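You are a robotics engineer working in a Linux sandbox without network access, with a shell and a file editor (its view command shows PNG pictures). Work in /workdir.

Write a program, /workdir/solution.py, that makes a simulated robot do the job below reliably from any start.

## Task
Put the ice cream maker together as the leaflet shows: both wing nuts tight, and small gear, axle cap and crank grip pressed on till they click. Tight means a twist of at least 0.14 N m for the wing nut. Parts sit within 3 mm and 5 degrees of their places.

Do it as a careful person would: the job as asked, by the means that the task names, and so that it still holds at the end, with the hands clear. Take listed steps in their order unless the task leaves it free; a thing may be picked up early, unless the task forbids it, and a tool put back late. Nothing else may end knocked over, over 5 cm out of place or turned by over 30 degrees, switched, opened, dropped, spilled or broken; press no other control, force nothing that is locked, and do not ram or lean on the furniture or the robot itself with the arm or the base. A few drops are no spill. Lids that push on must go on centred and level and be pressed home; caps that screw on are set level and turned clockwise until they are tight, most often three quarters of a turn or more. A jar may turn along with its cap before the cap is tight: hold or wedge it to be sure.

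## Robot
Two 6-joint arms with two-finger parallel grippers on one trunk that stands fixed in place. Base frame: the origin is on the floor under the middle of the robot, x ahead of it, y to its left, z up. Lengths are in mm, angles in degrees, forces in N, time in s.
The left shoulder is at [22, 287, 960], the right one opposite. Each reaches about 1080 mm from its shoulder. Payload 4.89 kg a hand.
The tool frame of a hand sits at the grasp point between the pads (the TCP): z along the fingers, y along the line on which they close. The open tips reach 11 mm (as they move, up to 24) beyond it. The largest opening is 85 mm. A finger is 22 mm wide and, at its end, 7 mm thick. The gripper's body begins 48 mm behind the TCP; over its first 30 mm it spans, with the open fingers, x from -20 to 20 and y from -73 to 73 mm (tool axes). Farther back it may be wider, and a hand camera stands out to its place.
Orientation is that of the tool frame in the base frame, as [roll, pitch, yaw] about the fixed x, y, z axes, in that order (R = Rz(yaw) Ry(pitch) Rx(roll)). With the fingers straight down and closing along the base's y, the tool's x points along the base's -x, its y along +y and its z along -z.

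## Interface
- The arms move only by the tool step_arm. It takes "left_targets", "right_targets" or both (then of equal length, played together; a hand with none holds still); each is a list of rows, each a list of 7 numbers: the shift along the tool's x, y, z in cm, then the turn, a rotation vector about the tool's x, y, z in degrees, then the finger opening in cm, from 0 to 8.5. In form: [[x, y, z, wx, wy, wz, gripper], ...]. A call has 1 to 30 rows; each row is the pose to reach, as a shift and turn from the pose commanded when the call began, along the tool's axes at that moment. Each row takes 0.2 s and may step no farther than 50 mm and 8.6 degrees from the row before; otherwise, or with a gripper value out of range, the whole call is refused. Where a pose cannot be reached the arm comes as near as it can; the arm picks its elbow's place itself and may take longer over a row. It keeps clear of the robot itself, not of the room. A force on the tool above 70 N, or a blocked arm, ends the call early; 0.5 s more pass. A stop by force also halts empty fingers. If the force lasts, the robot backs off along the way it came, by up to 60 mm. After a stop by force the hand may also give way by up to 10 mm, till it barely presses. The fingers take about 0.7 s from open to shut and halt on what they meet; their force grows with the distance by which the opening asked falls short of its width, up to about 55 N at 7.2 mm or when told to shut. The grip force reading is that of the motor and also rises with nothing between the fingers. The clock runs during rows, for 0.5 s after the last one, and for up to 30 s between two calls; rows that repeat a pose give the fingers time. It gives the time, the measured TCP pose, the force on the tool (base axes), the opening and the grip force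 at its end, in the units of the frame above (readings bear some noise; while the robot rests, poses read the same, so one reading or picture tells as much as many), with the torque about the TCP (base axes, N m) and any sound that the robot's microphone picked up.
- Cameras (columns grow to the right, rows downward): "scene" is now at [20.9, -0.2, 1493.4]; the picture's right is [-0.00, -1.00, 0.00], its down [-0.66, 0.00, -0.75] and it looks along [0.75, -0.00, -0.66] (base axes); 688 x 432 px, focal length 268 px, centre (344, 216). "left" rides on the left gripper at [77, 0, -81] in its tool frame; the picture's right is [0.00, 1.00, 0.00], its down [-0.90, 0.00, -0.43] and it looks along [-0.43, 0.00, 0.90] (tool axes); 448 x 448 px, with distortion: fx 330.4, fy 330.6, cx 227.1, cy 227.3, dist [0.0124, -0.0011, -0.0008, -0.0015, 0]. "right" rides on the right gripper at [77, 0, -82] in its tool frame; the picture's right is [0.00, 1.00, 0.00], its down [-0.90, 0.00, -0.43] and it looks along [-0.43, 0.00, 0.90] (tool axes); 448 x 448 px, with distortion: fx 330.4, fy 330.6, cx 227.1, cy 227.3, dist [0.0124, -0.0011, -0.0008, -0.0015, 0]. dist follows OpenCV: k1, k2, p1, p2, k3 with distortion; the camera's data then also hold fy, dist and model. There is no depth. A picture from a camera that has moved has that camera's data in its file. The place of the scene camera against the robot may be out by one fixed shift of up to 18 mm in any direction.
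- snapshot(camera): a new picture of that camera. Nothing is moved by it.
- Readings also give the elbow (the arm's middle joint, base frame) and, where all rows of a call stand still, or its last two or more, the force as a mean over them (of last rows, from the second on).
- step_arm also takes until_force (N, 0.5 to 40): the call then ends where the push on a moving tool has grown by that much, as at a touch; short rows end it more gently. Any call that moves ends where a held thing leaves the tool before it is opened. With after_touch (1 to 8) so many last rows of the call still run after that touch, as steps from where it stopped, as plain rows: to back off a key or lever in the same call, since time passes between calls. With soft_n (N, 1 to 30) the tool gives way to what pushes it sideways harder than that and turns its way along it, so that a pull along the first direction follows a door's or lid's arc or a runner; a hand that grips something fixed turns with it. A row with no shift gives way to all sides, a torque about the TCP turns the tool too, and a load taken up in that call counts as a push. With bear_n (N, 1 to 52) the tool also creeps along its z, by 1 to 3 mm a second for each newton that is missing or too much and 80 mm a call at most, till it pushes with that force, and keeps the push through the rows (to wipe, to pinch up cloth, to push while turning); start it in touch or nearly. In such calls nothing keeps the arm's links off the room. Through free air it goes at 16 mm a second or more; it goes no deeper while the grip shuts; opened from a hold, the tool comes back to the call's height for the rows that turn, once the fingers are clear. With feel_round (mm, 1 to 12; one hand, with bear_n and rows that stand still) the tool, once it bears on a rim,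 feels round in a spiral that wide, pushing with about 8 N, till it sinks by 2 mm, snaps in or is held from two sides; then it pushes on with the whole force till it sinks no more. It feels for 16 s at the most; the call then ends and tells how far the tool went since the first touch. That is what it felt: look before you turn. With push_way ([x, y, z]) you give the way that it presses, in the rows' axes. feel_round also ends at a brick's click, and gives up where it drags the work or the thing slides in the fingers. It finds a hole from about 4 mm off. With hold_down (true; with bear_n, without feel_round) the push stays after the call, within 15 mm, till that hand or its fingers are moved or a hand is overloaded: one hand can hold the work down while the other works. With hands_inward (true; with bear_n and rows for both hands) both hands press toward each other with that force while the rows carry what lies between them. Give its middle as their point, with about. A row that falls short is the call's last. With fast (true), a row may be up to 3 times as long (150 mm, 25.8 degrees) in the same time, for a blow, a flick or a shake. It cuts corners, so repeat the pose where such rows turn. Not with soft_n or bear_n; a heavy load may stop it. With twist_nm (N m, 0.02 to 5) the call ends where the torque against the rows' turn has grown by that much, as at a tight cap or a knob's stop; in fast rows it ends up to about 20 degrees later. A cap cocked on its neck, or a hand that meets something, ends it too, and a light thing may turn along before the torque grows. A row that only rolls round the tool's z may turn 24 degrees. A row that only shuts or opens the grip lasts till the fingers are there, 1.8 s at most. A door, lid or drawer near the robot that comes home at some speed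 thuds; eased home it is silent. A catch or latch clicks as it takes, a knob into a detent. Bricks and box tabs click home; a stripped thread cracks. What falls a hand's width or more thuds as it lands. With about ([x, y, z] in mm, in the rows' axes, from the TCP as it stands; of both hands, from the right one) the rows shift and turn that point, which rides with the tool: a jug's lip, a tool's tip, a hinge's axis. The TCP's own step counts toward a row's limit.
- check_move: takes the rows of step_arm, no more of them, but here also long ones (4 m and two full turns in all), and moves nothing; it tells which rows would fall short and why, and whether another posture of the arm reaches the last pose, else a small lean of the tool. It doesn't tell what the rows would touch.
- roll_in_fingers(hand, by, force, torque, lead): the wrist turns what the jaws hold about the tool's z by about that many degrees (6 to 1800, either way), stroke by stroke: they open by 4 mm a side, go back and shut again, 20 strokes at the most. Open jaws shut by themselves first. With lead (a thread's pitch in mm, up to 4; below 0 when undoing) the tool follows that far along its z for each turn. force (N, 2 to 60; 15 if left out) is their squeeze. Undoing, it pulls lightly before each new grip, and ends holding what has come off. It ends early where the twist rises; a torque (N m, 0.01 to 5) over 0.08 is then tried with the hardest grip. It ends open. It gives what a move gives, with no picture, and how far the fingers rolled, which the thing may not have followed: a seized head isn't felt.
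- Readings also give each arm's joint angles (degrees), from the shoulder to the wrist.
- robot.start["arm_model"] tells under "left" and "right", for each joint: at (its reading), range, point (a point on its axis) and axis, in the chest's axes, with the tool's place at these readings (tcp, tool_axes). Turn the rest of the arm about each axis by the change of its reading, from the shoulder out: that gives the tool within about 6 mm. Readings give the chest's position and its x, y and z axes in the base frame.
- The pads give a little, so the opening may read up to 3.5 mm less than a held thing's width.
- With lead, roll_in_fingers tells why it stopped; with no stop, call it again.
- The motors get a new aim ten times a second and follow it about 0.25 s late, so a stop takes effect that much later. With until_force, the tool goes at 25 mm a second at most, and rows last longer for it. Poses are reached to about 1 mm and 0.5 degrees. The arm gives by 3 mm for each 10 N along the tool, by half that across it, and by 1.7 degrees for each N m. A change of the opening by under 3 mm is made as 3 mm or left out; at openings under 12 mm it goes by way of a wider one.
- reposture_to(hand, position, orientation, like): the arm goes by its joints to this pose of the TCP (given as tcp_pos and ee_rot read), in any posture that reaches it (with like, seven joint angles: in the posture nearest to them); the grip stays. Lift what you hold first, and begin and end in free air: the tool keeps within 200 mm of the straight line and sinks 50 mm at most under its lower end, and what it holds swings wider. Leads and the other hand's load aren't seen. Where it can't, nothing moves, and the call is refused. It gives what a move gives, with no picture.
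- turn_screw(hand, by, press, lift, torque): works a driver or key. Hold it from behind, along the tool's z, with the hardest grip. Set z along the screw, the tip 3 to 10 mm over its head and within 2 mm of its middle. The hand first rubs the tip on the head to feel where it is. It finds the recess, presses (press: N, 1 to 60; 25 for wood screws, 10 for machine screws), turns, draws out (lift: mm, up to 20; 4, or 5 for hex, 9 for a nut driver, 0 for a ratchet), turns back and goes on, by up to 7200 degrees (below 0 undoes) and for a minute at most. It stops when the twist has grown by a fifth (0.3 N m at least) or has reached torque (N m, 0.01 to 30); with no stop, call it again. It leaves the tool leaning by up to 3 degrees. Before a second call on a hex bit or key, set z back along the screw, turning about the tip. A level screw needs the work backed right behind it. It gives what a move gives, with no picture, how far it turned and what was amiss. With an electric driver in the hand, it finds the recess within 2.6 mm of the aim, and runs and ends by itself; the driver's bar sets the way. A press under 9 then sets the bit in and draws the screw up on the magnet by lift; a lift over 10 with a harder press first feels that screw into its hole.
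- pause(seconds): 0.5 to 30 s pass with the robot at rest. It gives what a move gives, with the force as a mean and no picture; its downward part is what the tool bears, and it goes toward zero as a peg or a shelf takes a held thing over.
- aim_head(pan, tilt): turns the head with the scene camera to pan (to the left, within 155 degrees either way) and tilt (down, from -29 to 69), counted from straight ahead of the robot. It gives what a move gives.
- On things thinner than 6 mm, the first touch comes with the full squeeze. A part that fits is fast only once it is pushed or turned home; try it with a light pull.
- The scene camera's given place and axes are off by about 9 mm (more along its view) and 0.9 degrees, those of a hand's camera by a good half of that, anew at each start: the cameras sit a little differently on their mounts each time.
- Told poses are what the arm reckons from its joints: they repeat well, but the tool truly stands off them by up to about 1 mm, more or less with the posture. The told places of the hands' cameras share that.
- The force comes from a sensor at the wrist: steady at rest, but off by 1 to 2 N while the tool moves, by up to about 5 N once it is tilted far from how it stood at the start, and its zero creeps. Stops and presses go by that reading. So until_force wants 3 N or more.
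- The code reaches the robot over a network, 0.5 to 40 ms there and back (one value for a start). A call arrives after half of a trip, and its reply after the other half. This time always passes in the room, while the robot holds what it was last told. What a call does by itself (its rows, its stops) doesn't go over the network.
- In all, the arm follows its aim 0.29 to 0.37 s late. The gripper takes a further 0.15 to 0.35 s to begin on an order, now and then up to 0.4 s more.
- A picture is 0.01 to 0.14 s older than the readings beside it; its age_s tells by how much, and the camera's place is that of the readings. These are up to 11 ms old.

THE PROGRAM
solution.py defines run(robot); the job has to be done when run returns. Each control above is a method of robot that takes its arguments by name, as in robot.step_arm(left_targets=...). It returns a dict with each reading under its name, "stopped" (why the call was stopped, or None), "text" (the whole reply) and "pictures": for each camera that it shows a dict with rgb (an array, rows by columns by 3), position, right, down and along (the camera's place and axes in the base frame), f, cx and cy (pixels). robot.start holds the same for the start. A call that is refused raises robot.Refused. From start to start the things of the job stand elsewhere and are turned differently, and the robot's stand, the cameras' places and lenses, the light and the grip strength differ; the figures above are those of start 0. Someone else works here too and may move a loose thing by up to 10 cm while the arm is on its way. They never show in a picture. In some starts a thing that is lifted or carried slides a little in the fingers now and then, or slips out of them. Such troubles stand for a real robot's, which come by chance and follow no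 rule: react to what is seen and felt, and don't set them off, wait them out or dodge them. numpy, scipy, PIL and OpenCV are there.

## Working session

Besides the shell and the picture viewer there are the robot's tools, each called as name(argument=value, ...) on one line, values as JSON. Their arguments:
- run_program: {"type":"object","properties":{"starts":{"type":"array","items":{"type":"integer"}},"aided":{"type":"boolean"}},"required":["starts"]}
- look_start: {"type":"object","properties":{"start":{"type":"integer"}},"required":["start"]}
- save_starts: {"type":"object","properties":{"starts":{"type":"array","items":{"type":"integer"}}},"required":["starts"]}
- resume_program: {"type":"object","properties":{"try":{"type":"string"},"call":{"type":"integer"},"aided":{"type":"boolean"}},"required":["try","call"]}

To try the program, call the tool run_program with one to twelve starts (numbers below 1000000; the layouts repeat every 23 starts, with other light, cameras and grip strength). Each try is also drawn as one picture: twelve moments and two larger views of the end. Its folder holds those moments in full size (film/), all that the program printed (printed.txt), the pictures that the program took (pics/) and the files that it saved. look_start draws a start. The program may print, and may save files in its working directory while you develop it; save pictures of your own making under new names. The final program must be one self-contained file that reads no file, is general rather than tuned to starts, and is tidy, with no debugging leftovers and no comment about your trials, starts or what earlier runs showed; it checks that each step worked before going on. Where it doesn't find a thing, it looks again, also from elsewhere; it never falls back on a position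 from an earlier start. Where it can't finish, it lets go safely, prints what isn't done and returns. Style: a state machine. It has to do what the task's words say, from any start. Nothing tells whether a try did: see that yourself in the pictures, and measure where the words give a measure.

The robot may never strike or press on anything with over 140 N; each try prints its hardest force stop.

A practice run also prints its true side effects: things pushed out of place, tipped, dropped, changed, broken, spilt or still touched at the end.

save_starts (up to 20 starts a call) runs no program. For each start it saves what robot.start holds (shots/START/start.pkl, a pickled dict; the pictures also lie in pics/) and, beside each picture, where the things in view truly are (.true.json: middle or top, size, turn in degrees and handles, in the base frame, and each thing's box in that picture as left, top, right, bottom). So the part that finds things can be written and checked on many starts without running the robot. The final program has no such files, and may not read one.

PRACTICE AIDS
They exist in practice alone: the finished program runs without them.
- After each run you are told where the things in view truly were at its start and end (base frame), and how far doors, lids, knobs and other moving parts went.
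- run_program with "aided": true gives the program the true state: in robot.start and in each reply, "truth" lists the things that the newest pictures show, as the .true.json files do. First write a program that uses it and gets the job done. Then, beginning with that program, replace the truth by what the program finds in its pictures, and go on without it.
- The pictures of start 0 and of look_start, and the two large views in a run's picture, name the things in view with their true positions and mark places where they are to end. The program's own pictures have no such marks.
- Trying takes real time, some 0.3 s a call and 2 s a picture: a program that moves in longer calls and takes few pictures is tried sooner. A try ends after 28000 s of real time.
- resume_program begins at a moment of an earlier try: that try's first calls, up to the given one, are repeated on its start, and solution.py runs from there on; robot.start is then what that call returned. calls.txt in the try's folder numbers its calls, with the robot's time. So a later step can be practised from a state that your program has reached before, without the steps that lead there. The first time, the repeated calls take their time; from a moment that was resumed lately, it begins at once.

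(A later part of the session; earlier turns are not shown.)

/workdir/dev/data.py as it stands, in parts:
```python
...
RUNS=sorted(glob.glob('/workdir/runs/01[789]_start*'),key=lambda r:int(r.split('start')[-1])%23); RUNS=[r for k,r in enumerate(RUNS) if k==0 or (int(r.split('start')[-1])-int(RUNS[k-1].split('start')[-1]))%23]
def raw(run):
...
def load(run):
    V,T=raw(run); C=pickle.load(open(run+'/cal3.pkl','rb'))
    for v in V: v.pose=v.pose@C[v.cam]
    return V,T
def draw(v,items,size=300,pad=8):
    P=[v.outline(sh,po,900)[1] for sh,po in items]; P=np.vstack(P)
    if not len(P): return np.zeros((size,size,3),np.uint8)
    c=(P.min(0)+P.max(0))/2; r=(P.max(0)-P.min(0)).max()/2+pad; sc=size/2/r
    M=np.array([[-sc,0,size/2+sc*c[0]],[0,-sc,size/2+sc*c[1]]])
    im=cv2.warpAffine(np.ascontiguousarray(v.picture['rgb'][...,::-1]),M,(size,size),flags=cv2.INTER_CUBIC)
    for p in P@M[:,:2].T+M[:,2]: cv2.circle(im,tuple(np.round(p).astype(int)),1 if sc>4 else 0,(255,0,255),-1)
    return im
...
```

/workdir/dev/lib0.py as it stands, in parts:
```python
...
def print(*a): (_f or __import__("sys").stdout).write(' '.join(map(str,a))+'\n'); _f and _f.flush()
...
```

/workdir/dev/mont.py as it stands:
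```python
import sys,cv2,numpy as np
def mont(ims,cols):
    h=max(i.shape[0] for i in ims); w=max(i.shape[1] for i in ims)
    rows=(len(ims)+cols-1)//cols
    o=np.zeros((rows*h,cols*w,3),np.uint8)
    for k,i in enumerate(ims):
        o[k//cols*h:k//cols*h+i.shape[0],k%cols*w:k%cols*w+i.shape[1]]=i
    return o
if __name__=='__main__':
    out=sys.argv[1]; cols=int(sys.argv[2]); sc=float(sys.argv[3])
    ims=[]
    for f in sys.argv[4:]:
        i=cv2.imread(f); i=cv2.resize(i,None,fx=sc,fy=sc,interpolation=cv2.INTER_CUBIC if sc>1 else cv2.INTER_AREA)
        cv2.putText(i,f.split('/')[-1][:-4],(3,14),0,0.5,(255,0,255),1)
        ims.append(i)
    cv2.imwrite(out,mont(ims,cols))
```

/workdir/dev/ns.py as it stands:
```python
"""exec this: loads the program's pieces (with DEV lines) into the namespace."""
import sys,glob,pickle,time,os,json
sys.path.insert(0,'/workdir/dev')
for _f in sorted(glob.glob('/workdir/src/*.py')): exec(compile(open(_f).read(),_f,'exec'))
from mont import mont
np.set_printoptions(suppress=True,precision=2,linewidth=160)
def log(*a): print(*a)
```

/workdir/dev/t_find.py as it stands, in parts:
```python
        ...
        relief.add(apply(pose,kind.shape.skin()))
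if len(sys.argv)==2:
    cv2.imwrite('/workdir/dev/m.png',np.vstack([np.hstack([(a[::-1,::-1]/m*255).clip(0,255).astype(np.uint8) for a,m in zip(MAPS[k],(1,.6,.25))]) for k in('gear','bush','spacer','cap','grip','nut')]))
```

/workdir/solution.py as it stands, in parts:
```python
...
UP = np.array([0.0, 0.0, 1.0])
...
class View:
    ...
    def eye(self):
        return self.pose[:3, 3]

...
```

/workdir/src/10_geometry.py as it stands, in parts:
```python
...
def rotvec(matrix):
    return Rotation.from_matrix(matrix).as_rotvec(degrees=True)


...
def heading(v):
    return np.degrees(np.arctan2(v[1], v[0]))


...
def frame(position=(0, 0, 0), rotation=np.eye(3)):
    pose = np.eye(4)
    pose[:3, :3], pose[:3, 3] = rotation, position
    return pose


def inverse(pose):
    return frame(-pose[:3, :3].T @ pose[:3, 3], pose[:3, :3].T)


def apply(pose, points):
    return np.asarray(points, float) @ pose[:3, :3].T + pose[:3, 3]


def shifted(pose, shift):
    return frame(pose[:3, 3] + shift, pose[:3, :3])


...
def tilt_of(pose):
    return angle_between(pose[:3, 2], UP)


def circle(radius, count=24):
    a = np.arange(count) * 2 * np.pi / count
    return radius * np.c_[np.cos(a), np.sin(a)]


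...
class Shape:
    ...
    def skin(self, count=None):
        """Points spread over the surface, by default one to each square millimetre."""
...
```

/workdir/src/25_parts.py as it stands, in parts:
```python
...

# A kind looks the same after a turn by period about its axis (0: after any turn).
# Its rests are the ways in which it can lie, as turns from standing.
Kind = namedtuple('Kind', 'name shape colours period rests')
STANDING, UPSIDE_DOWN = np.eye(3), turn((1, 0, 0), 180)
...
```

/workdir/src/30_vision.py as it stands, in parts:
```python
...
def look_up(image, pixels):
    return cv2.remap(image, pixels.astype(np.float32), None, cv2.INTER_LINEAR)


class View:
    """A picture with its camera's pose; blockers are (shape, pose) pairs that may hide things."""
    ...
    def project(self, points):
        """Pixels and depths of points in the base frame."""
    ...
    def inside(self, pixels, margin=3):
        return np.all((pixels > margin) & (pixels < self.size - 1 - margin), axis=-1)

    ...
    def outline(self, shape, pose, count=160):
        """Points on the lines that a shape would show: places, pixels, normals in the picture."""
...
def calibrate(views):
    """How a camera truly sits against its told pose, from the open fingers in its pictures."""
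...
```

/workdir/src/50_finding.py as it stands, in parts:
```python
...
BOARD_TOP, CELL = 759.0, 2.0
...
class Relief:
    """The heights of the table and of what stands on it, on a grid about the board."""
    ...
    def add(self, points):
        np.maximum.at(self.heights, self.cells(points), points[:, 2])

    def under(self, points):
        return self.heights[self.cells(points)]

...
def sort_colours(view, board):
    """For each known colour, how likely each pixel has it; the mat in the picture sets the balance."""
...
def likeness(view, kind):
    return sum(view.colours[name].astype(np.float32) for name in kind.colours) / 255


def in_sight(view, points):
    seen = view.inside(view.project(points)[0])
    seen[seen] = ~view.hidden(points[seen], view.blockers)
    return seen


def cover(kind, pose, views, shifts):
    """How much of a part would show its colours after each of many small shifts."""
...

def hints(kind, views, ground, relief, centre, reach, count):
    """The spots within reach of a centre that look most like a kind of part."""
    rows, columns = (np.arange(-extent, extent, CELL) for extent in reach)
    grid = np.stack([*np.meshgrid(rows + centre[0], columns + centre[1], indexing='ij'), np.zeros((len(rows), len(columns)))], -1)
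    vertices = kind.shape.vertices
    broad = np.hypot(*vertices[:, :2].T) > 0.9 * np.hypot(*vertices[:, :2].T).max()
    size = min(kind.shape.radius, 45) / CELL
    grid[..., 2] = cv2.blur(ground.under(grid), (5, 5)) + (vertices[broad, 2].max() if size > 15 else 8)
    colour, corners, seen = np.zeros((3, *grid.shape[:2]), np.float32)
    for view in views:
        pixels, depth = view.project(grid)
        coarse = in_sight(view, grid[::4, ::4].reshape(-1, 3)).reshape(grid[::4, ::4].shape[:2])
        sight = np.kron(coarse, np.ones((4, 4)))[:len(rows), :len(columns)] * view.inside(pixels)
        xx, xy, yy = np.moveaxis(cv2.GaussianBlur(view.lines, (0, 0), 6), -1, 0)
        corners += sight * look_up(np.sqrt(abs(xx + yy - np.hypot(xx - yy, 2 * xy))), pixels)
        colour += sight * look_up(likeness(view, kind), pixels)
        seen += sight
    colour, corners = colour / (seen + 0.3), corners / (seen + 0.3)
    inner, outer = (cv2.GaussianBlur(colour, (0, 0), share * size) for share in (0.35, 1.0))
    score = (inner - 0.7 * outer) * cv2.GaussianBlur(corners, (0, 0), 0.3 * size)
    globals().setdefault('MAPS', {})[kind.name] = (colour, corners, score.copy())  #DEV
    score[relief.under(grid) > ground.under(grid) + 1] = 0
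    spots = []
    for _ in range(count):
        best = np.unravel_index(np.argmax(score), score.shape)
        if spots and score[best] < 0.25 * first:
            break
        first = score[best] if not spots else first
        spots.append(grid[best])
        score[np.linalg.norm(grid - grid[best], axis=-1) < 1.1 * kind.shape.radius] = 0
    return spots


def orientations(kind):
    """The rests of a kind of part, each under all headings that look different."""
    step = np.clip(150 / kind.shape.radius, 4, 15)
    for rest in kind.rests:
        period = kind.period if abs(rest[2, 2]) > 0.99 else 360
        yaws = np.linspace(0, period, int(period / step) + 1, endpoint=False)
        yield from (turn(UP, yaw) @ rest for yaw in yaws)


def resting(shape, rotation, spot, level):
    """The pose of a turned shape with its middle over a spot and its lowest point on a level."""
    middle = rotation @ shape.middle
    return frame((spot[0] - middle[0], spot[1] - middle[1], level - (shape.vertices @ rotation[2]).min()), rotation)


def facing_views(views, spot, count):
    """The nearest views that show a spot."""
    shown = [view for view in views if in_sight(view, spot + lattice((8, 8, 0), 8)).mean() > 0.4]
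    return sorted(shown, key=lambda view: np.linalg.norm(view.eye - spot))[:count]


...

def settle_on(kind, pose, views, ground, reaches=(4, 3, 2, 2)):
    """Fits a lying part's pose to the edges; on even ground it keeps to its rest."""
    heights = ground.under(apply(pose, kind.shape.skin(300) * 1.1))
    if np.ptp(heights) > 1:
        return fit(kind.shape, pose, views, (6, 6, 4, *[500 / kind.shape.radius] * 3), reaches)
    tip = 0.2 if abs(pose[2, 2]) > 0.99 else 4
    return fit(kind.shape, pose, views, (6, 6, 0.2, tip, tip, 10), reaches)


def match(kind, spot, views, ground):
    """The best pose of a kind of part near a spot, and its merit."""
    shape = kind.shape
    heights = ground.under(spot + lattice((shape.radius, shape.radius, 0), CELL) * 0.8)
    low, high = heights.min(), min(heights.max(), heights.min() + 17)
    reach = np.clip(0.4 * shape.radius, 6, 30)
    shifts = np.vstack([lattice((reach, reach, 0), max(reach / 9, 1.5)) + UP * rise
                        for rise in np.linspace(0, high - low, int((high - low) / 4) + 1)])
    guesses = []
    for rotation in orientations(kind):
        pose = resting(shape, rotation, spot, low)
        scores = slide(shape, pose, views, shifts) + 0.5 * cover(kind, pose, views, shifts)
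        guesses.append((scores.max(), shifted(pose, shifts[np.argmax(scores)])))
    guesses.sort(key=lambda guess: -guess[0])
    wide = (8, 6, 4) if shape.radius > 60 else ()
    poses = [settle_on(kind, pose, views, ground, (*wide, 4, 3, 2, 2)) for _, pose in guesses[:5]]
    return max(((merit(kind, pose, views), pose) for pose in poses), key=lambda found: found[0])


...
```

View /workdir/dev/m.png

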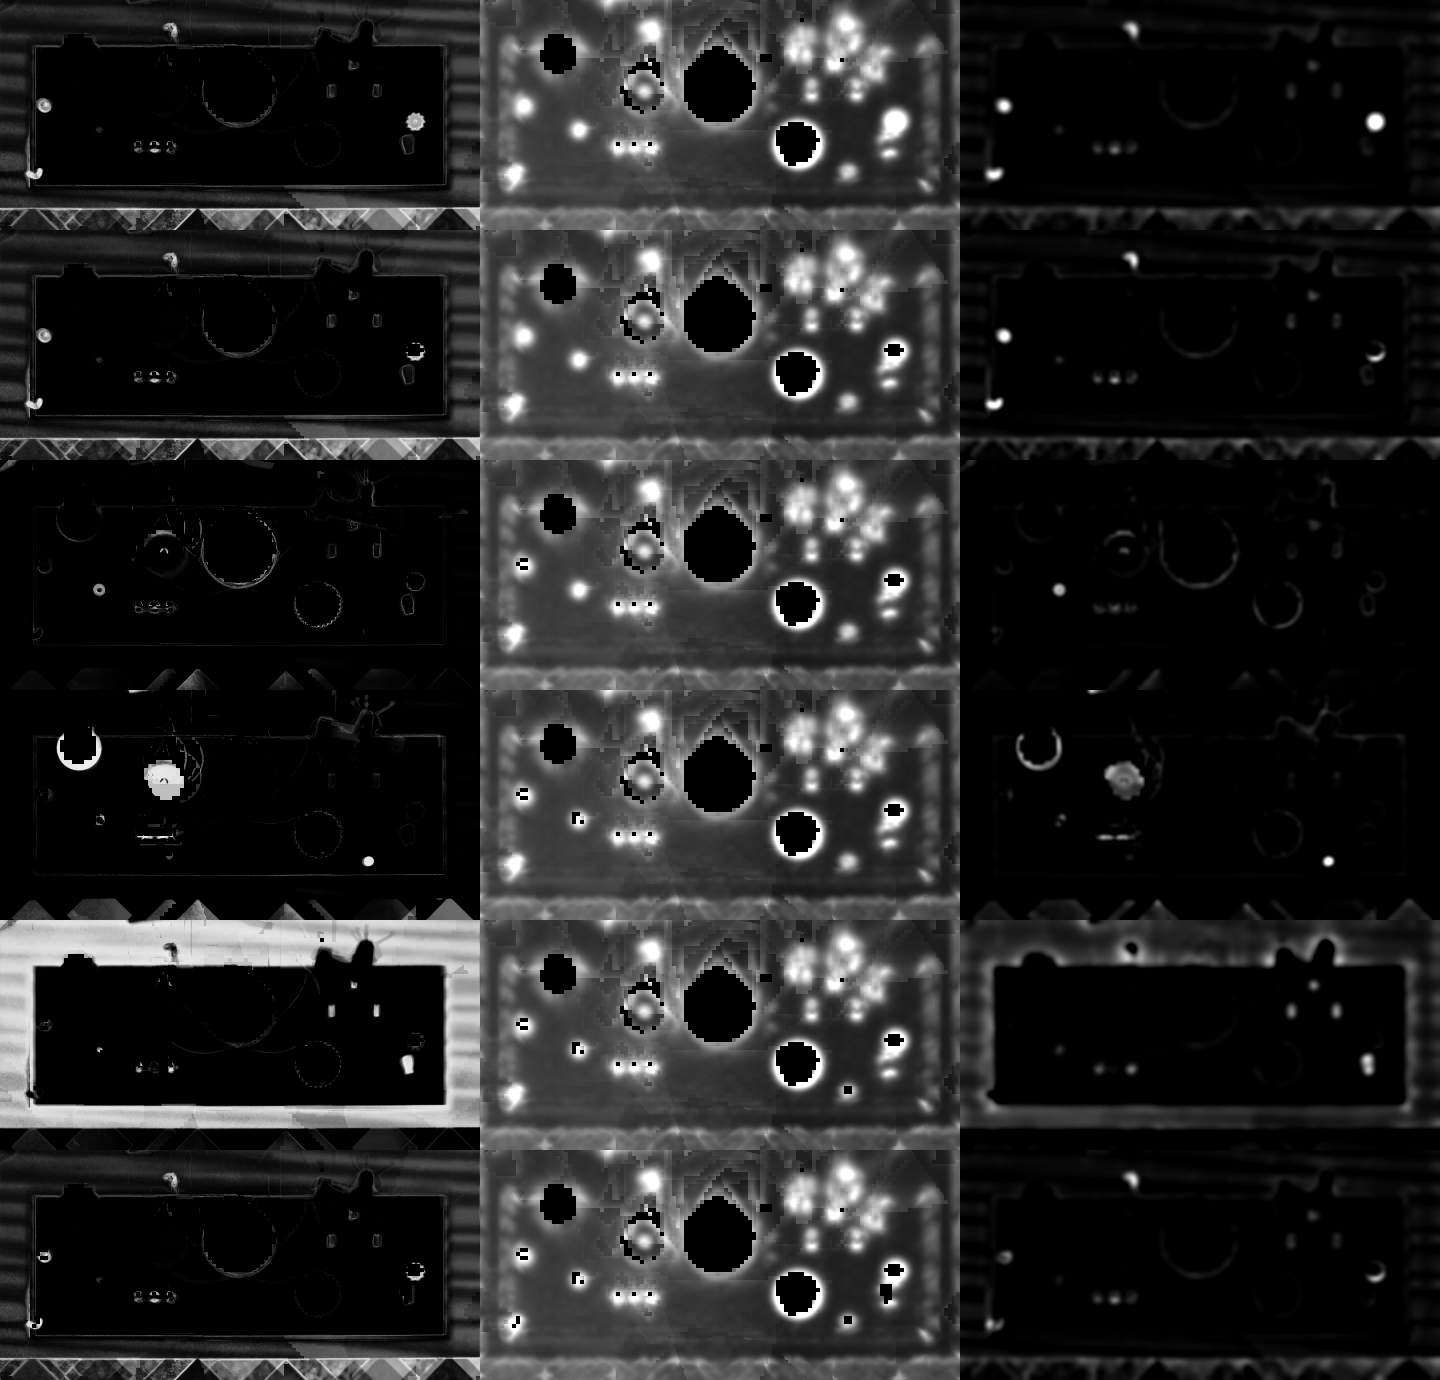

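```bash
cd /workdir && python3 - <<'E'
s=open('src/50_finding.py').read()
s=s.replace('''        corners += sight * look_up(np.sqrt(abs(xx + yy - np.hypot(xx - yy, 2 * xy))), pixels)
''','''        corners += sight * look_up(np.minimum(xx + yy - np.hypot(xx - yy, 2 * xy), 0.2), pixels)
''')
s=s.replace('''    globals().setdefault('MAPS', {})[kind.name] = (colour, corners, score.copy())  #DEV
''','')
s=s.replace('''    score[relief.under(grid) > ground.under(grid) + 1] = 0
''','''    score[cv2.dilate(relief.under(grid) - ground.under(grid), np.ones((5, 5))) > 1] = 0
''')
open('src/50_finding.py','w').write(s)
s=open('dev/t_find.py').read().split('if len(sys.argv)==2')[0]
open('dev/t_find.py','w').write(s)
E
export OMP_NUM_THREADS=1; python3 dev/t_find.py $(seq 0 2 22) > /tmp/o0 2>&1 & python3 dev/t_find.py $(seq 1 2 22) > /tmp/o1 2>&1; wait; cat /tmp/o0 /tmp/o1 | grep -e BAD -e board -e Error -e line; cat > /tmp/b.py <<'E'
import re,collections,numpy as np
D=collections.defaultdict(list)
for l in open('/tmp/o0').readlines()+open('/tmp/o1').readlines():
    m=re.match(r'\s+(\w+) \[(.*?)\] tilt.*yaw (\S+) \[(.*?)\]',l)
    if m: 
        sc=sorted(map(float,m[4].split(',')))[::-1]; D[m[1]].append((sc[0],max([s for s in sc if s<sc[0]-.05] or [0]),np.abs(np.array(m[2].split(),float)).max(),float(m[3])))
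for k,v in D.items():
    v=np.array(v); print(k,len(v),'min',v[:,0].min(),'med',np.median(v[:,0]),'second max',v[:,1].max(),'err',v[:,2].max(),np.median(v[:,2]),sorted(set(v[:,3])))
E
python3 /tmp/b.py | sed 's/np.float64//g'
```

```text
0 board [ 0.36  0.48 -0.08] [0.   0.   0.04] 0.2
   BAD bridge [-40.9 -67.6  -7.3] tilt 4 14 yaw -74 [0.32, 0.32] 6.0
2 board [ 0.33 -0.08 -0.03] [ 0.    0.01 -0.04] 0.2
   BAD bridge [ 19.5  45.8 -18. ] tilt 5 5 yaw 76 [0.36, 0.38] 6.0
4 board [ 0.13 -0.76 -0.27] [-0.    0.01 -0.05] 0.1
   BAD bridge [  2.4  38.8 -12.5] tilt 9 0 yaw 89 [0.29, 0.32] 4.2
6 board [-0.22  0.85  0.2 ] [-0.02  0.   -0.11] 0.1
   BAD bridge [-0.2 36.8  1.8] tilt 2 0 yaw 90 [0.34, 0.36] 4.6
8 board [ 0.1  -0.1   0.08] [-0.    0.   -0.05] 0.2
   BAD bridge [-40.3   9.2  -0.3] tilt 11 5 yaw 10 [0.34, 0.35] 5.8
10 board [-0.02  0.   -0.3 ] [ 0.01  0.   -0.11] 0.2
   BAD bridge [-46.7   0.4  -2.4] tilt 5 9 yaw 158 [0.28, 0.28] 4.8
12 board [ 0.11  1.48 -0.27] [ 0.02  0.01 -0.19] 0.1
   BAD bridge [23.6 67.   3.1] tilt 5 5 yaw 102 [0.34, 0.31] 4.6
   BAD nut [ 2.7  0.7 -0. ] tilt 89 90 yaw -4 [0.52, 0.63, 0.5, 0.37] 5.6
14 board [ 0.   -0.49 -0.28] [-0.01  0.    0.03] 0.1
   BAD bridge [ -4.5  33.  -12.6] tilt 6 4 yaw 87 [0.29, 0.3] 5.6
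   BAD wheel [ 4.1  0.3 -0.2] tilt 0 0 yaw -91 [0.54, 0.24] 2.3
   BAD grip [-80.4 563.4 -19.8] tilt 88 0 yaw 0 [0.48, 0.36, 0.5, 0.51] 2.5
   BAD nut [ 0.1 -0.4 -0.1] tilt 84 90 yaw -1 [0.66, 0.74, 0.48, 0.29] 6.1
16 board [0.3  0.74 0.11] [-0.01 -0.    0.03] 0.1
   BAD bridge [-10.7  48.7   3.3] tilt 2 4 yaw 20 [0.31, 0.31] 4.7
18 board [ 0.32  0.14 -0.38] [ 0.    0.   -0.04] 0.1
   BAD bridge [-37.3  18.9  -1.2] tilt 2 5 yaw 95 [0.3, 0.31] 4.0
20 board [-0.71  0.18  0.14] [-0.03  0.   -0.07] 0.1
   BAD can [-1.   0.1 -2.9] tilt 0 0 yaw 0 [0.6, 0.29] 0.4
   BAD bridge [20.9 50.2 -1.1] tilt 7 6 yaw 23 [0.26, 0.26] 6.4
   BAD wheel [-1.1  0.4  2.4] tilt 0 0 yaw -90 [0.91] 1.1
   BAD nut [-1.1  0.4  0.2] tilt 84 90 yaw -3 [0.76, 0.45, 0.35, 0.58] 6.2
22 board [ 0.38 -0.21 -0.25] [ 0.01  0.   -0.07] 0.2
   BAD bridge [75.7 30.1 -0.3] tilt 4 5 yaw -90 [0.32, 0.3] 6.3
1 board [ 0.01 -0.17 -0.2 ] [-0.    0.   -0.02] 0.2
   BAD bridge [-73.   20.1   1.3] tilt 5 5 yaw 113 [0.27, 0.33] 4.2
   BAD gear [129.7 696.6  -1.4] tilt 6 0 yaw 7 [0.37, 0.22, 0.27, 0.34] 1.0
   BAD bush [-5.8 -4.1  3.5] tilt 65 0 yaw 0 [0.39, 0.4, 0.58, 0.38] 2.6
3 board [ 0.14 -0.3  -0.25] [-0.02 -0.    0.03] 0.2
   BAD bridge [55.4 39.5 -4.1] tilt 2 6 yaw 105 [0.32, 0.27] 5.4
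   BAD bush [-160.6 -927.3    0.5] tilt 81 90 yaw 0 [0.57, 0.56, 0.46, 0.58] 1.8
5 board [ 0.18  0.13 -0.18] [ 0.01  0.   -0.  ] 0.2
   BAD bridge [22.2 44.6 -3.2] tilt 4 5 yaw 19 [0.28, 0.32] 6.2
7 board [ 1.53  0.05 -0.21] [-0.01 -0.   -0.  ] 0.1
   BAD bridge [47.3 52.4  1.1] tilt 6 6 yaw 76 [0.29, 0.29] 7.0
9 board [-0.19 -0.44 -0.04] [-0.01  0.01 -0.01] 0.2
   BAD bridge [-60.7 -31.7   2. ] tilt 5 5 yaw -82 [0.32, 0.34] 6.1
   BAD nut [-2.8  0.1  0.1] tilt 94 90 yaw 0 [0.7, 0.68, 0.39, 0.5] 6.4
11 board [0.27 0.3  0.02] [-0.02 -0.   -0.12] 0.2
   BAD bridge [ 0.3 41.4  1. ] tilt 2 0 yaw 91 [0.33, 0.27] 4.6
13 board [-0.11 -0.06 -0.41] [ 0.02  0.01 -0.14] 0.2
   BAD bridge [44.9 42.7  0.1] tilt 3 3 yaw -90 [0.31, 0.33] 3.9
15 board [ 0.34 -0.48  0.33] [0.   0.01 0.02] 0.1
   BAD bridge [ 37.3 -32.2  -8.7] tilt 7 5 yaw 147 [0.34, 0.31] 5.5
17 board [0.68 0.86 0.06] [ 0.01  0.   -0.06] 0.1
   BAD bridge [-26.   43.2  -8.2] tilt 9 7 yaw -94 [0.34, 0.36] 6.1
   BAD bush [1.8 0.4 1.2] tilt 7 0 yaw 0 [0.53, 0.49, 0.88, 0.51] 2.2
   BAD grip [260.4  28.   -5.6] tilt 75 86 yaw 0 [0.34, 0.44, 0.4, 0.54] 2.8
19 board [ 0.19 -0.11 -0.29] [ 0.02  0.   -0.06] 0.1
   BAD bridge [ 19.9  67.6 -16.2] tilt 7 0 yaw 105 [0.32, 0.37] 5.3
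   BAD nut [-0.1  0.1  0.5] tilt 84 90 yaw -1 [0.88, 0.67, 0.34, 0.58] 4.7
21 board [-0.07 -0.96 -0.  ] [-0.    0.01  0.07] 0.2
   BAD can [-2.2 -1.3 -0.2] tilt 0 0 yaw 0 [0.63, 0.36] 0.3
   BAD bridge [ 42.6 -28.7 -10.9] tilt 6 5 yaw 147 [0.31, 0.27] 4.6
tub 23 min 0.61 med 0.76 second max 0.38 err 1.7 0.7 [(-90.0), (90.0)]
can 21 min 0.57 med 0.64 second max 0.41 err 2.0 1.2 [(0.0)]
dasher 23 min 0.68 med 0.75 second max 0.0 err 1.6 0.6 [(-90.0), (90.0)]
cover 23 min 0.96 med 1.01 second max 0.53 err 1.9 0.9 [(0.0)]
wheel 21 min 0.71 med 0.86 second max 0.27 err 1.2 0.8 [(90.0), (91.0)]
gear 22 min 0.55 med 0.84 second max 0.38 err 1.6 0.6499999999999999 [(-18.0), (-17.0), (-15.0), (17.0), (18.0)]
bush 20 min 0.71 med 0.86 second max 0.68 err 1.7 0.6 [(0.0)]
spacer 23 min 0.67 med 0.9 second max 0.8 err 1.5 0.7 [(0.0)]
cap 23 min 0.79 med 0.98 second max 0.65 err 1.5 0.7 [(0.0)]
grip 21 min 0.77 med 0.92 second max 0.81 err 1.2 0.7 [(0.0)]
nut 41 min 0.66 med 0.8 second max 0.84 err 1.7 0.7 [(-3.0), (-2.0), (-1.0), (0.0), (1.0), (2.0), (3.0), (4.0), (10.0)]
```

```bash
cd /workdir && cat > /tmp/a.py <<'E'
exec(open('/workdir/dev/ns.py').read()); exec(open('/workdir/dev/data.py').read())
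rows=[]
for i,name,key in((1,'gear','gear'),(3,'bush','bush'),(14,'grip','grip'),(17,'grip','grip'),(12,'nut','nut0'),(14,'wheel','wheel')):
    V,T=load(RUNS[i]); V=[v for v in V if v.tag=='survey']; tub=np.array(T['tub']['centre']); board=frame((tub[0]-50,tub[1],759)); c=np.array(T[key]['centre'],float)
    row=[]
    for v in facing_views(V,c,4):
        v.colours=sort_colours(v,board); p=v.project(c)[0]; r=60 if name=='wheel' else 32
        M=np.array([[-80/r,0,80+80/r*p[0]],[0,-80/r,80+80/r*p[1]]])
        row+=[cv2.warpAffine(np.ascontiguousarray(v.picture['rgb'][...,::-1]),M,(160,160),flags=cv2.INTER_CUBIC),cv2.warpAffine(np.dstack([(likeness(v,KINDS[name])*255).astype(np.uint8)]*3),M,(160,160))]
    rows+=row+[np.zeros((160,160,3),np.uint8)]*(8-len(row))
cv2.imwrite('/workdir/dev/m.png',mont(rows,8))
E
python3 /tmp/a.py
```

```text
(no output)
```

View /workdir/dev/m.png

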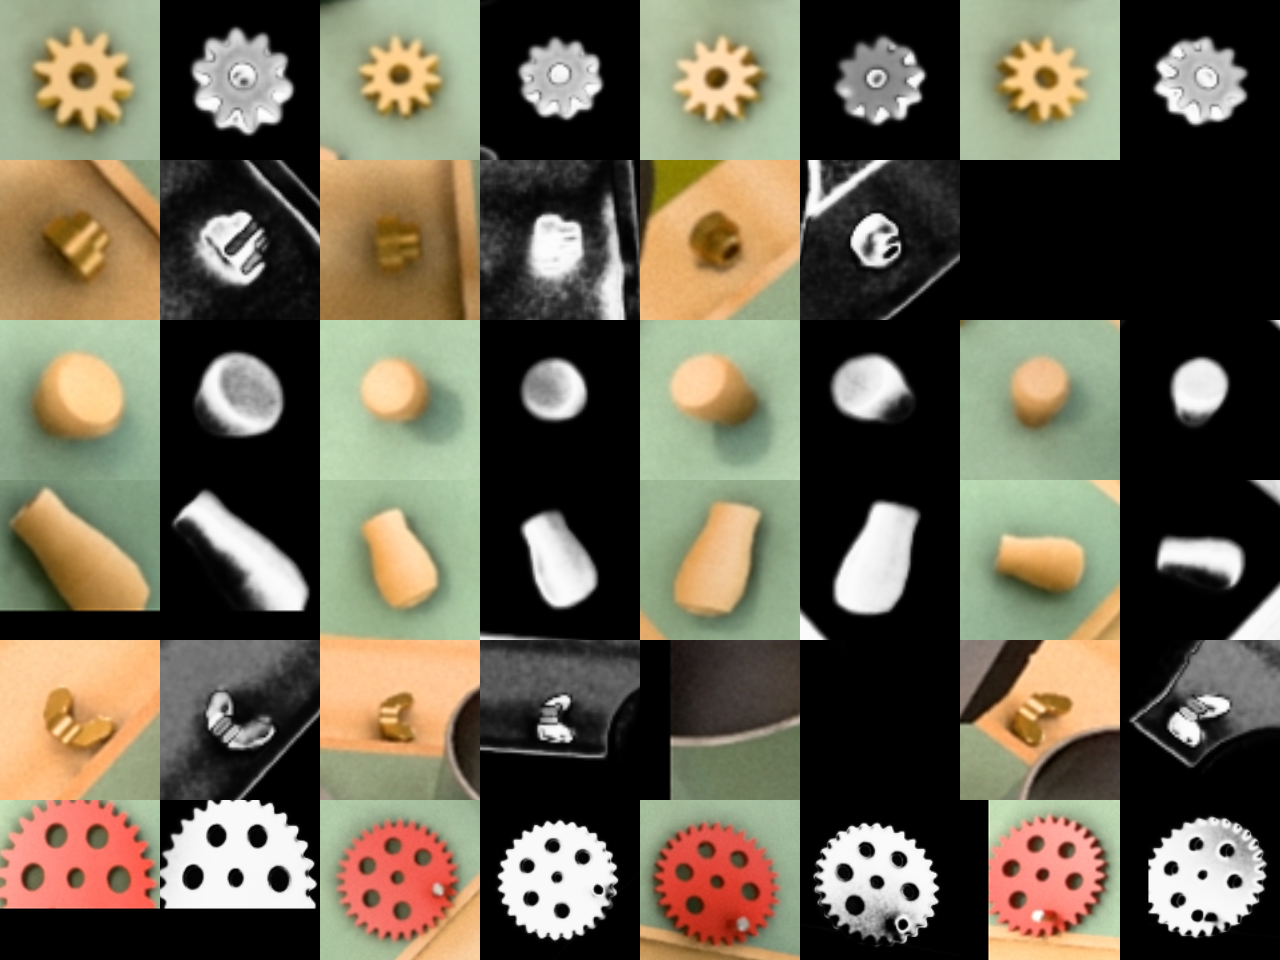

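```bash
cd /workdir && python3 - <<'E'
s=open('src/50_finding.py').read()
a=s.index('def hints'); b=s.index('def orientations')
s=s[:a]+'''def hints(kind, views, ground, relief, centre, reach, count):
    """The spots about a centre that look most like a kind of part."""
    x, y = np.meshgrid(*(middle + np.arange(-r, r, CELL) for middle, r in zip(centre, reach)), indexing='ij')
    grid = np.stack([x, y, 0 * x], -1)
    grid[..., 2] = cv2.blur(ground.under(grid), (5, 5)) + kind.level
    colour, corners, seen = np.zeros((3, *x.shape), np.float32)
    for view in views:
        pixels, coarse = view.project(grid)[0], grid[::4, ::4]
        sight = in_sight(view, coarse.reshape(-1, 3)).reshape(coarse.shape[:2]).repeat(4, 0).repeat(4, 1)
        sight = sight[:len(x), :len(x[0])] * view.inside(pixels)
        xx, xy, yy = np.moveaxis(cv2.GaussianBlur(view.lines, (0, 0), 6), -1, 0)
        corners += sight * look_up(np.minimum(xx + yy - np.hypot(xx - yy, 2 * xy), 0.2), pixels)
        colour += sight * look_up(likeness(view, kind), pixels)
        seen += sight
    free = cv2.dilate(relief.under(grid) - ground.under(grid), np.ones((5, 5))) < 1
    colour, corners, size = colour / (seen + 0.3), corners / (seen + 0.3), kind.shape.radius / CELL
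    inner, outer = (cv2.GaussianBlur(colour, (0, 0), share * size) for share in (0.45, 1.2))
    score = (inner - 0.7 * outer) * cv2.GaussianBlur(corners * free, (0, 0), 0.45 * size) * free
    spots, least = [], 0.15 * score.max()
    while len(spots) < count and score.max() > least:
        spots.append(grid[np.unravel_index(np.argmax(score), score.shape)])
        score[np.linalg.norm(grid - spots[-1], axis=-1) < 1.1 * kind.shape.radius] = 0
    return spots


'''+s[b:]
s=s.replace("    middle = rotation @ shape.middle\n    return frame((spot[0]","    middle = rotation @ shape.skin(200).mean(axis=0)\n    return frame((spot[0]")
open('src/50_finding.py','w').write(s)
s=open('src/25_parts.py').read()
s=s.replace("name shape colours period rests","name shape colours level period rests").replace("# A kind looks the same after a turn by period about its axis (0: after any turn).","# A kind shows its colours best at level above the ground, and looks the same after a turn by period\n# about its axis (0: after any turn).").replace("\n# Its rests"," Its rests")
for n,l in dict(tub=50,can=78,dasher=40,cover=7,bridge=14,wheel=8,gear=8,bush=12,spacer=8,cap=11,grip=15,nut=7).items():
    import re
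    s=re.sub(r"(Kind\('%s', \w+, \[.*?\]), "%n,r"\1, %d, "%l,s,count=1)
open('src/25_parts.py','w').write(s)
E
export OMP_NUM_THREADS=1; python3 dev/t_find.py $(seq 0 2 22) > /tmp/o0 2>&1 & python3 dev/t_find.py $(seq 1 2 22) > /tmp/o1 2>&1; wait; cat /tmp/o0 /tmp/o1 | awk '/board/{n=$1} /BAD|Error|line/{print n,$0}';python3 /tmp/b.py | sed 's/np.float64//g'
```

```text
0    BAD bridge [-2.   1.4 -1.5] tilt 10 14 yaw 89 [0.65, 0.35] 6.3
8    BAD can [-3.3 -0.9  1.3] tilt 2 0 yaw 0 [0.52, 0.34] 0.4
8    BAD cover [ 0.8  0.1 -3.3] tilt 10 14 yaw 0 [0.74, 0.45] 0.4
14    BAD bridge [-1.8 -1.4  2. ] tilt 6 4 yaw 89 [0.62] 3.0
14    BAD wheel [ 1.9  2.2 -0.2] tilt 0 0 yaw 90 [0.51] 1.2
14    BAD nut [ 0.2 -0.3 -0.1] tilt 84 90 yaw 2 [0.68, 0.75, 0.37, 0.36] 4.3
20    BAD can [-1.4  0.2 -2.3] tilt 1 0 yaw 0 [0.59, 0.29] 0.4
20    BAD bridge [-1.6  0.7  1.9] tilt 6 6 yaw 90 [0.89, 0.32] 6.2
20    BAD wheel [-1.1  0.4  2.4] tilt 0 0 yaw -90 [0.91] 1.3
20    BAD nut [-1.1  0.4  0.2] tilt 83 90 yaw -3 [0.76, 0.35, 0.33, 0.37] 3.5
3    BAD bush [-160.5 -927.3    0.5] tilt 81 90 yaw 0 [0.57, 0.57, 0.46, 0.58] 2.2
5    BAD nut [-0.2 -0.2 -0.4] tilt 14 21 yaw -2 [0.68, 0.49, 0.37, 0.48] 3.6
9    BAD nut [-2.9  0.1  0.1] tilt 94 90 yaw 0 [0.7, 0.38, 0.57, 0.38] 4.7
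19    BAD nut [-0.   0.1  0.5] tilt 84 90 yaw -1 [0.88, 0.41, 0.41, 0.65] 4.1
21    BAD can [-2.2 -1.3 -0.2] tilt 0 0 yaw 0 [0.62, 0.26] 0.3
tub 23 min 0.61 med 0.74 second max 0.3 err 1.4 0.7 [(-90.0), (90.0)]
can 20 min 0.58 med 0.635 second max 0.43 err 2.1 1.15 [(0.0)]
dasher 23 min 0.68 med 0.75 second max 0.0 err 1.6 0.6 [(-90.0), (90.0)]
cover 22 min 0.96 med 1.0150000000000001 second max 0.48 err 1.7 0.9 [(0.0)]
wheel 21 min 0.72 med 0.86 second max 0.31 err 1.2 0.8 [(-90.0), (90.0), (91.0)]
gear 23 min 0.55 med 0.84 second max 0.4 err 1.6 0.6 [(-18.0), (-17.0), (-15.0), (18.0)]
bush 22 min 0.71 med 0.855 second max 0.68 err 1.7 0.6 [(0.0)]
spacer 23 min 0.68 med 0.9 second max 0.8 err 1.5 0.7 [(0.0)]
cap 23 min 0.79 med 0.98 second max 0.65 err 1.5 0.7 [(0.0)]
grip 23 min 0.52 med 0.9 second max 0.72 err 1.9 0.7 [(0.0)]
nut 41 min 0.67 med 0.8 second max 0.84 err 1.7 0.7 [(-3.0), (-2.0), (-1.0), (0.0), (1.0), (2.0), (5.0)]
bridge 20 min 0.72 med 0.865 second max 0.34 err 2.0 0.9 [(89.0), (90.0), (91.0)]
```

```bash
cd /workdir && python3 - <<'E'
s=open('src/50_finding.py').read()
a=s.index('def settle_on'); b=s.index('def match')
s=s[:a]+'''def settle_on(kind, pose, views, ground, reaches=(4, 3, 2, 2)):
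    """Fits a lying part's pose to the edges; on even ground it keeps to its rest."""
    skin = apply(pose, kind.shape.skin(300))
    middle = skin.mean(axis=0)
    level = ground.under(middle + 1.1 * (skin - middle)).max()
    if ground.under(middle + (0.4 if kind.period == 0 else 1.0) * (skin - middle)).min() < level - 1:
        return fit(kind.shape, pose, views, (6, 6, 4, *[500 / kind.shape.radius] * 3), reaches)
    tip = 0.2 if abs(pose[2, 2]) > 0.99 else 4
    pose = shifted(pose, UP * (level - apply(pose, kind.shape.vertices)[:, 2].min()))
    return fit(kind.shape, pose, views, (6, 6, 0.2, tip, tip, 10), reaches)


'''+s[b:]
open('src/50_finding.py','w').write(s)
E
cat > /tmp/a.py <<'E'
exec(open('/workdir/dev/ns.py').read()); exec(open('/workdir/dev/data.py').read())
rows=[]
for i,name,key in((3,'bush','bush'),(14,'wheel','wheel'),(20,'wheel','wheel'),(14,'grip','grip'),(0,'bridge','bridge')):
    V,T=load(RUNS[i]); V=[v for v in V if v.tag=='survey']; tub=np.array(T['tub']['centre']); board=frame((tub[0]-50,tub[1],759)); c=np.array(T[key]['centre'],float)
    vs=facing_views(V,c,4); kind=KINDS[name]
    for v in V: v.colours=sort_colours(v,board)
    ground=Relief(board); ground.add(apply(board,HOLDERS.skin()))
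    h=min(hints(kind,V,ground,ground,board[:3,3],(230,480),8),key=lambda h:np.linalg.norm(h-c)); print(h-c)
    m,p=match(kind,h,vs,ground); print(name,m,apply(p,kind.shape.middle)-c,tilt_of(p),heading(p[:,0])-T[key]['yaw'],cover(kind,p,vs,np.zeros((1,3))))
    row=[draw(v,[(kind.shape,p)],260) for v in vs]
    rows+=row+[np.zeros((260,260,3),np.uint8)]*(4-len(row))
cv2.imwrite('/workdir/dev/m.png',mont(rows,4))
E
python3 /tmp/a.py
```

```text
[-2.  4.  1.]
bush 0.5672986698286637 [-1.08  2.72 -2.46] 179.99344409887277 -1.583723947441706 [0.72]
[ 6.  1. -7.]
wheel 0.5332776878449064 [4.2  0.31 0.07] 0.010992731823028026 -90.82541721305462 [0.75]
[ 1.  1. -7.]
wheel 0.8655740948140233 [-1.22  0.61  0.24] 0.05761226530012675 -269.69170245503267 [0.62]
[ 2.  1. -3.]
grip 0.5342687422654937 [0.69 2.06 0.15] 0.03945736915411801 89.93254393559928 [0.64]
[-18.   4.  -8.]
bridge 0.8628113743292889 [-1.01  1.63  1.35] 14.240182570739814 89.12569319056779 [0.81]
```

View /workdir/dev/m.png

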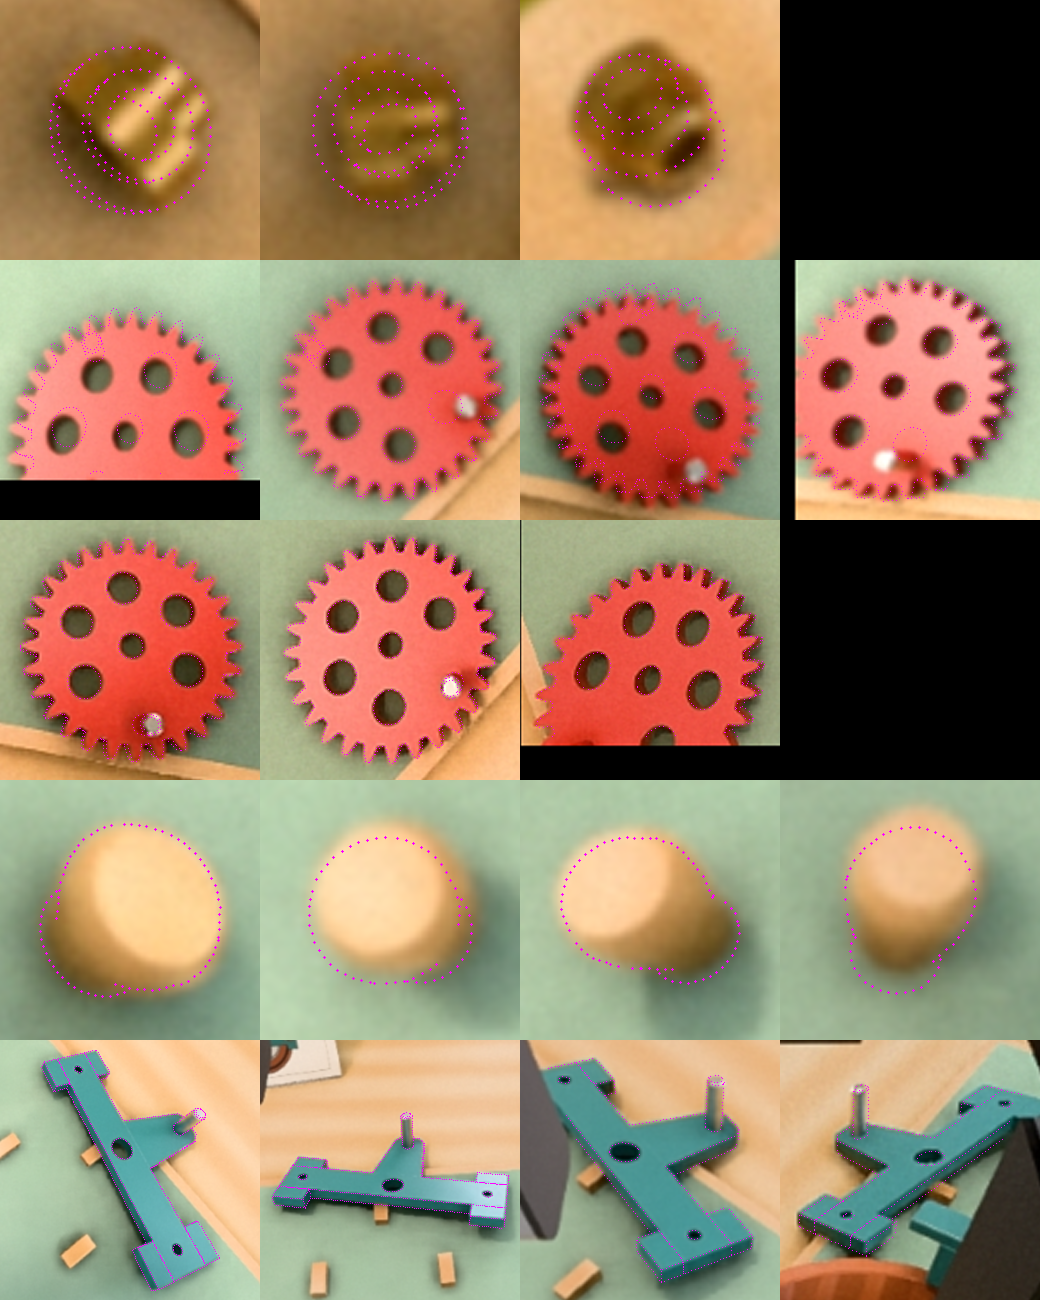

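```bash
cd /workdir && cat > /tmp/a.py <<'E'
exec(open('/workdir/dev/ns.py').read()); exec(open('/workdir/dev/data.py').read())
def log(*a): pass
ims=[]
for i,r in enumerate(RUNS):
    V,T=raw(r); C=pickle.load(open(r+'/cal3.pkl','rb')); out=[]
    for h in('left','right'):
        views=[v for v in V if v.cam==h and v.tag=='survey']
        c,s=calibrate(views); C[h]=c; out.append((c[:3,3].round(1),rotvec(c[:3,:3]).round(2),float(round(s,2))))
        if (i,h) in((14,'right'),(20,'right'),(20,'left')):
            v=views[0]; still=View(dict(v.picture,rgb=(16*np.mean([np.sqrt(w.rgb) for w in views],0)).astype(np.uint8)),inverse(v.tool)@v.pose@c); still.blockers=[(PAD_BACKS,np.eye(4))]
            im=cv2.resize(still.picture['rgb'][...,::-1],None,fx=3,fy=3,interpolation=cv2.INTER_CUBIC)
            for p in still.outline(PADS,np.eye(4),500)[1]: cv2.circle(im,tuple(np.round(p*3+1).astype(int)),1,(255,0,255),-1)
            ims.append(im[780:1300])
    print(i,*out[0],'|',*out[1]); pickle.dump(C,open(r+'/cal3.pkl','wb'))
cv2.imwrite('/workdir/dev/m.png',np.vstack(ims))
E
python3 /tmp/a.py
```

```text
0 [ 2.4  3.6 -8.5] [-0.21  0.11 -0.54] 0.76 | [-0.4 -4.2 -9.9] [-0.42  0.4   0.11] 0.69
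1 [-6.6  3.6 -2.9] [-0.5   0.1  -0.01] 0.69 | [-0.2  3.8 -1. ] [-0.02 -0.03  0.28] 0.62
2 [-2.4 -1.2  0.5] [-0.15 -0.25  0.01] 0.72 | [ 3.7 -0.3 -2. ] [-0.14  0.3   0.01] 0.75
3 [-3.8 -7.2 -6. ] [-0.02  0.31  0.25] 0.64 | [ 0.5 -2.6 -8.5] [0.27 0.42 0.07] 0.67
4 [-0.8  0.1 -3.2] [-0.18 -0.07  0.03] 0.74 | [ 4.1  0.5 -2.4] [-0.38  0.33  0.27] 0.72
5 [ 2.2 -0.9 -2.5] [-0.06  0.63  0.55] 0.76 | [-1.8  2.7 -6. ] [-0.03  0.23  0.03] 0.75
6 [ 2.5  5.6 -9.9] [-0.48 -0.65 -0.2 ] 0.6 | [-3.4 -0.7 -2.5] [-0.17  0.02 -0.02] 0.77
7 [-2.5 -3.  -4.8] [-0.3   0.02 -0.07] 0.77 | [ 0.3 -2.6 -4.2] [-0.07 -0.05  0.04] 0.75
8 [-3.  -2.9 -6.1] [-0.16  0.01  0.3 ] 0.71 | [-1.1 -0.5 -6.2] [ 0.03  0.03 -0.04] 0.76
9 [ 0.4 -1.9  5. ] [-0.47  0.45  0.51] 0.72 | [-2.4 -1.3  4. ] [-0.16  0.07  0.11] 0.72
10 [ 6.5 -0.5 -2.4] [-0.26 -0.46  0.3 ] 0.76 | [-6.6  0.9 22.7] [ 0.76  0.76 -0.47] 0.61
11 [-4.  -3.7  7.7] [-0.13 -0.18  0.09] 0.71 | [ 2.3 -3.7 -1. ] [-0.37  1.11 -0.13] 0.71
12 [-3.4 -4.8  2.5] [-0.06  0.03 -0.19] 0.75 | [-5.2 -0.1 -7.2] [-0.05  0.03 -0.01] 0.71
13 [ 3.9  7.8 -2.5] [-0.09  0.55 -0.52] 0.72 | [1.7 2.3 3.6] [-0.03  0.44  0.07] 0.75
14 [-1.2  0.8  4.5] [-0.07 -0.16  0.55] 0.69 | [ 3.4 -0.1  8.4] [0.02 0.17 0.62] 0.53
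15 [ 1.6 -0.4  0.1] [ 0.3   0.08 -0.18] 0.79 | [ -2.1   2.4 -14.6] [-0.22  0.   -0.43] 0.8
16 [ 3.3 -0.2 -1.9] [-0.26  0.36  0.3 ] 0.79 | [ 0.5 -5.4 -1.8] [-0.6   0.13 -0.51] 0.74
17 [1.3 4.6 0. ] [ 0.08 -0.38 -0.18] 0.72 | [ 1.4  0.8 -5.3] [-0.16 -0.16  0.42] 0.68
18 [-5.2 -4.5 -7.6] [-0.63  0.22  0.49] 0.64 | [-4.9 -0.7 -1.8] [ 0.54 -0.17 -0.64] 0.67
19 [-3.3  3.4 10.6] [-0.24 -0.38 -0.44] 0.75 | [-3.8 -3.4 11. ] [-0.43 -0.38  0.31] 0.65
20 [-1.8  3.   4.4] [ 0.2  -0.48  0.04] 0.67 | [2.7 2.  7.5] [ 0.24 -0.33  0.45] 0.59
21 [-0.7  2.2 -3.8] [ 0.34  0.39 -0.3 ] 0.69 | [ 6.2  2.6 -0.5] [-0.15 -0.28 -0.02] 0.75
22 [1.7 0.1 9.2] [ 0.23  0.38 -0.38] 0.74 | [ -2.7  -2.5 -11.8] [-0.33 -0.42  0.22] 0.8
```

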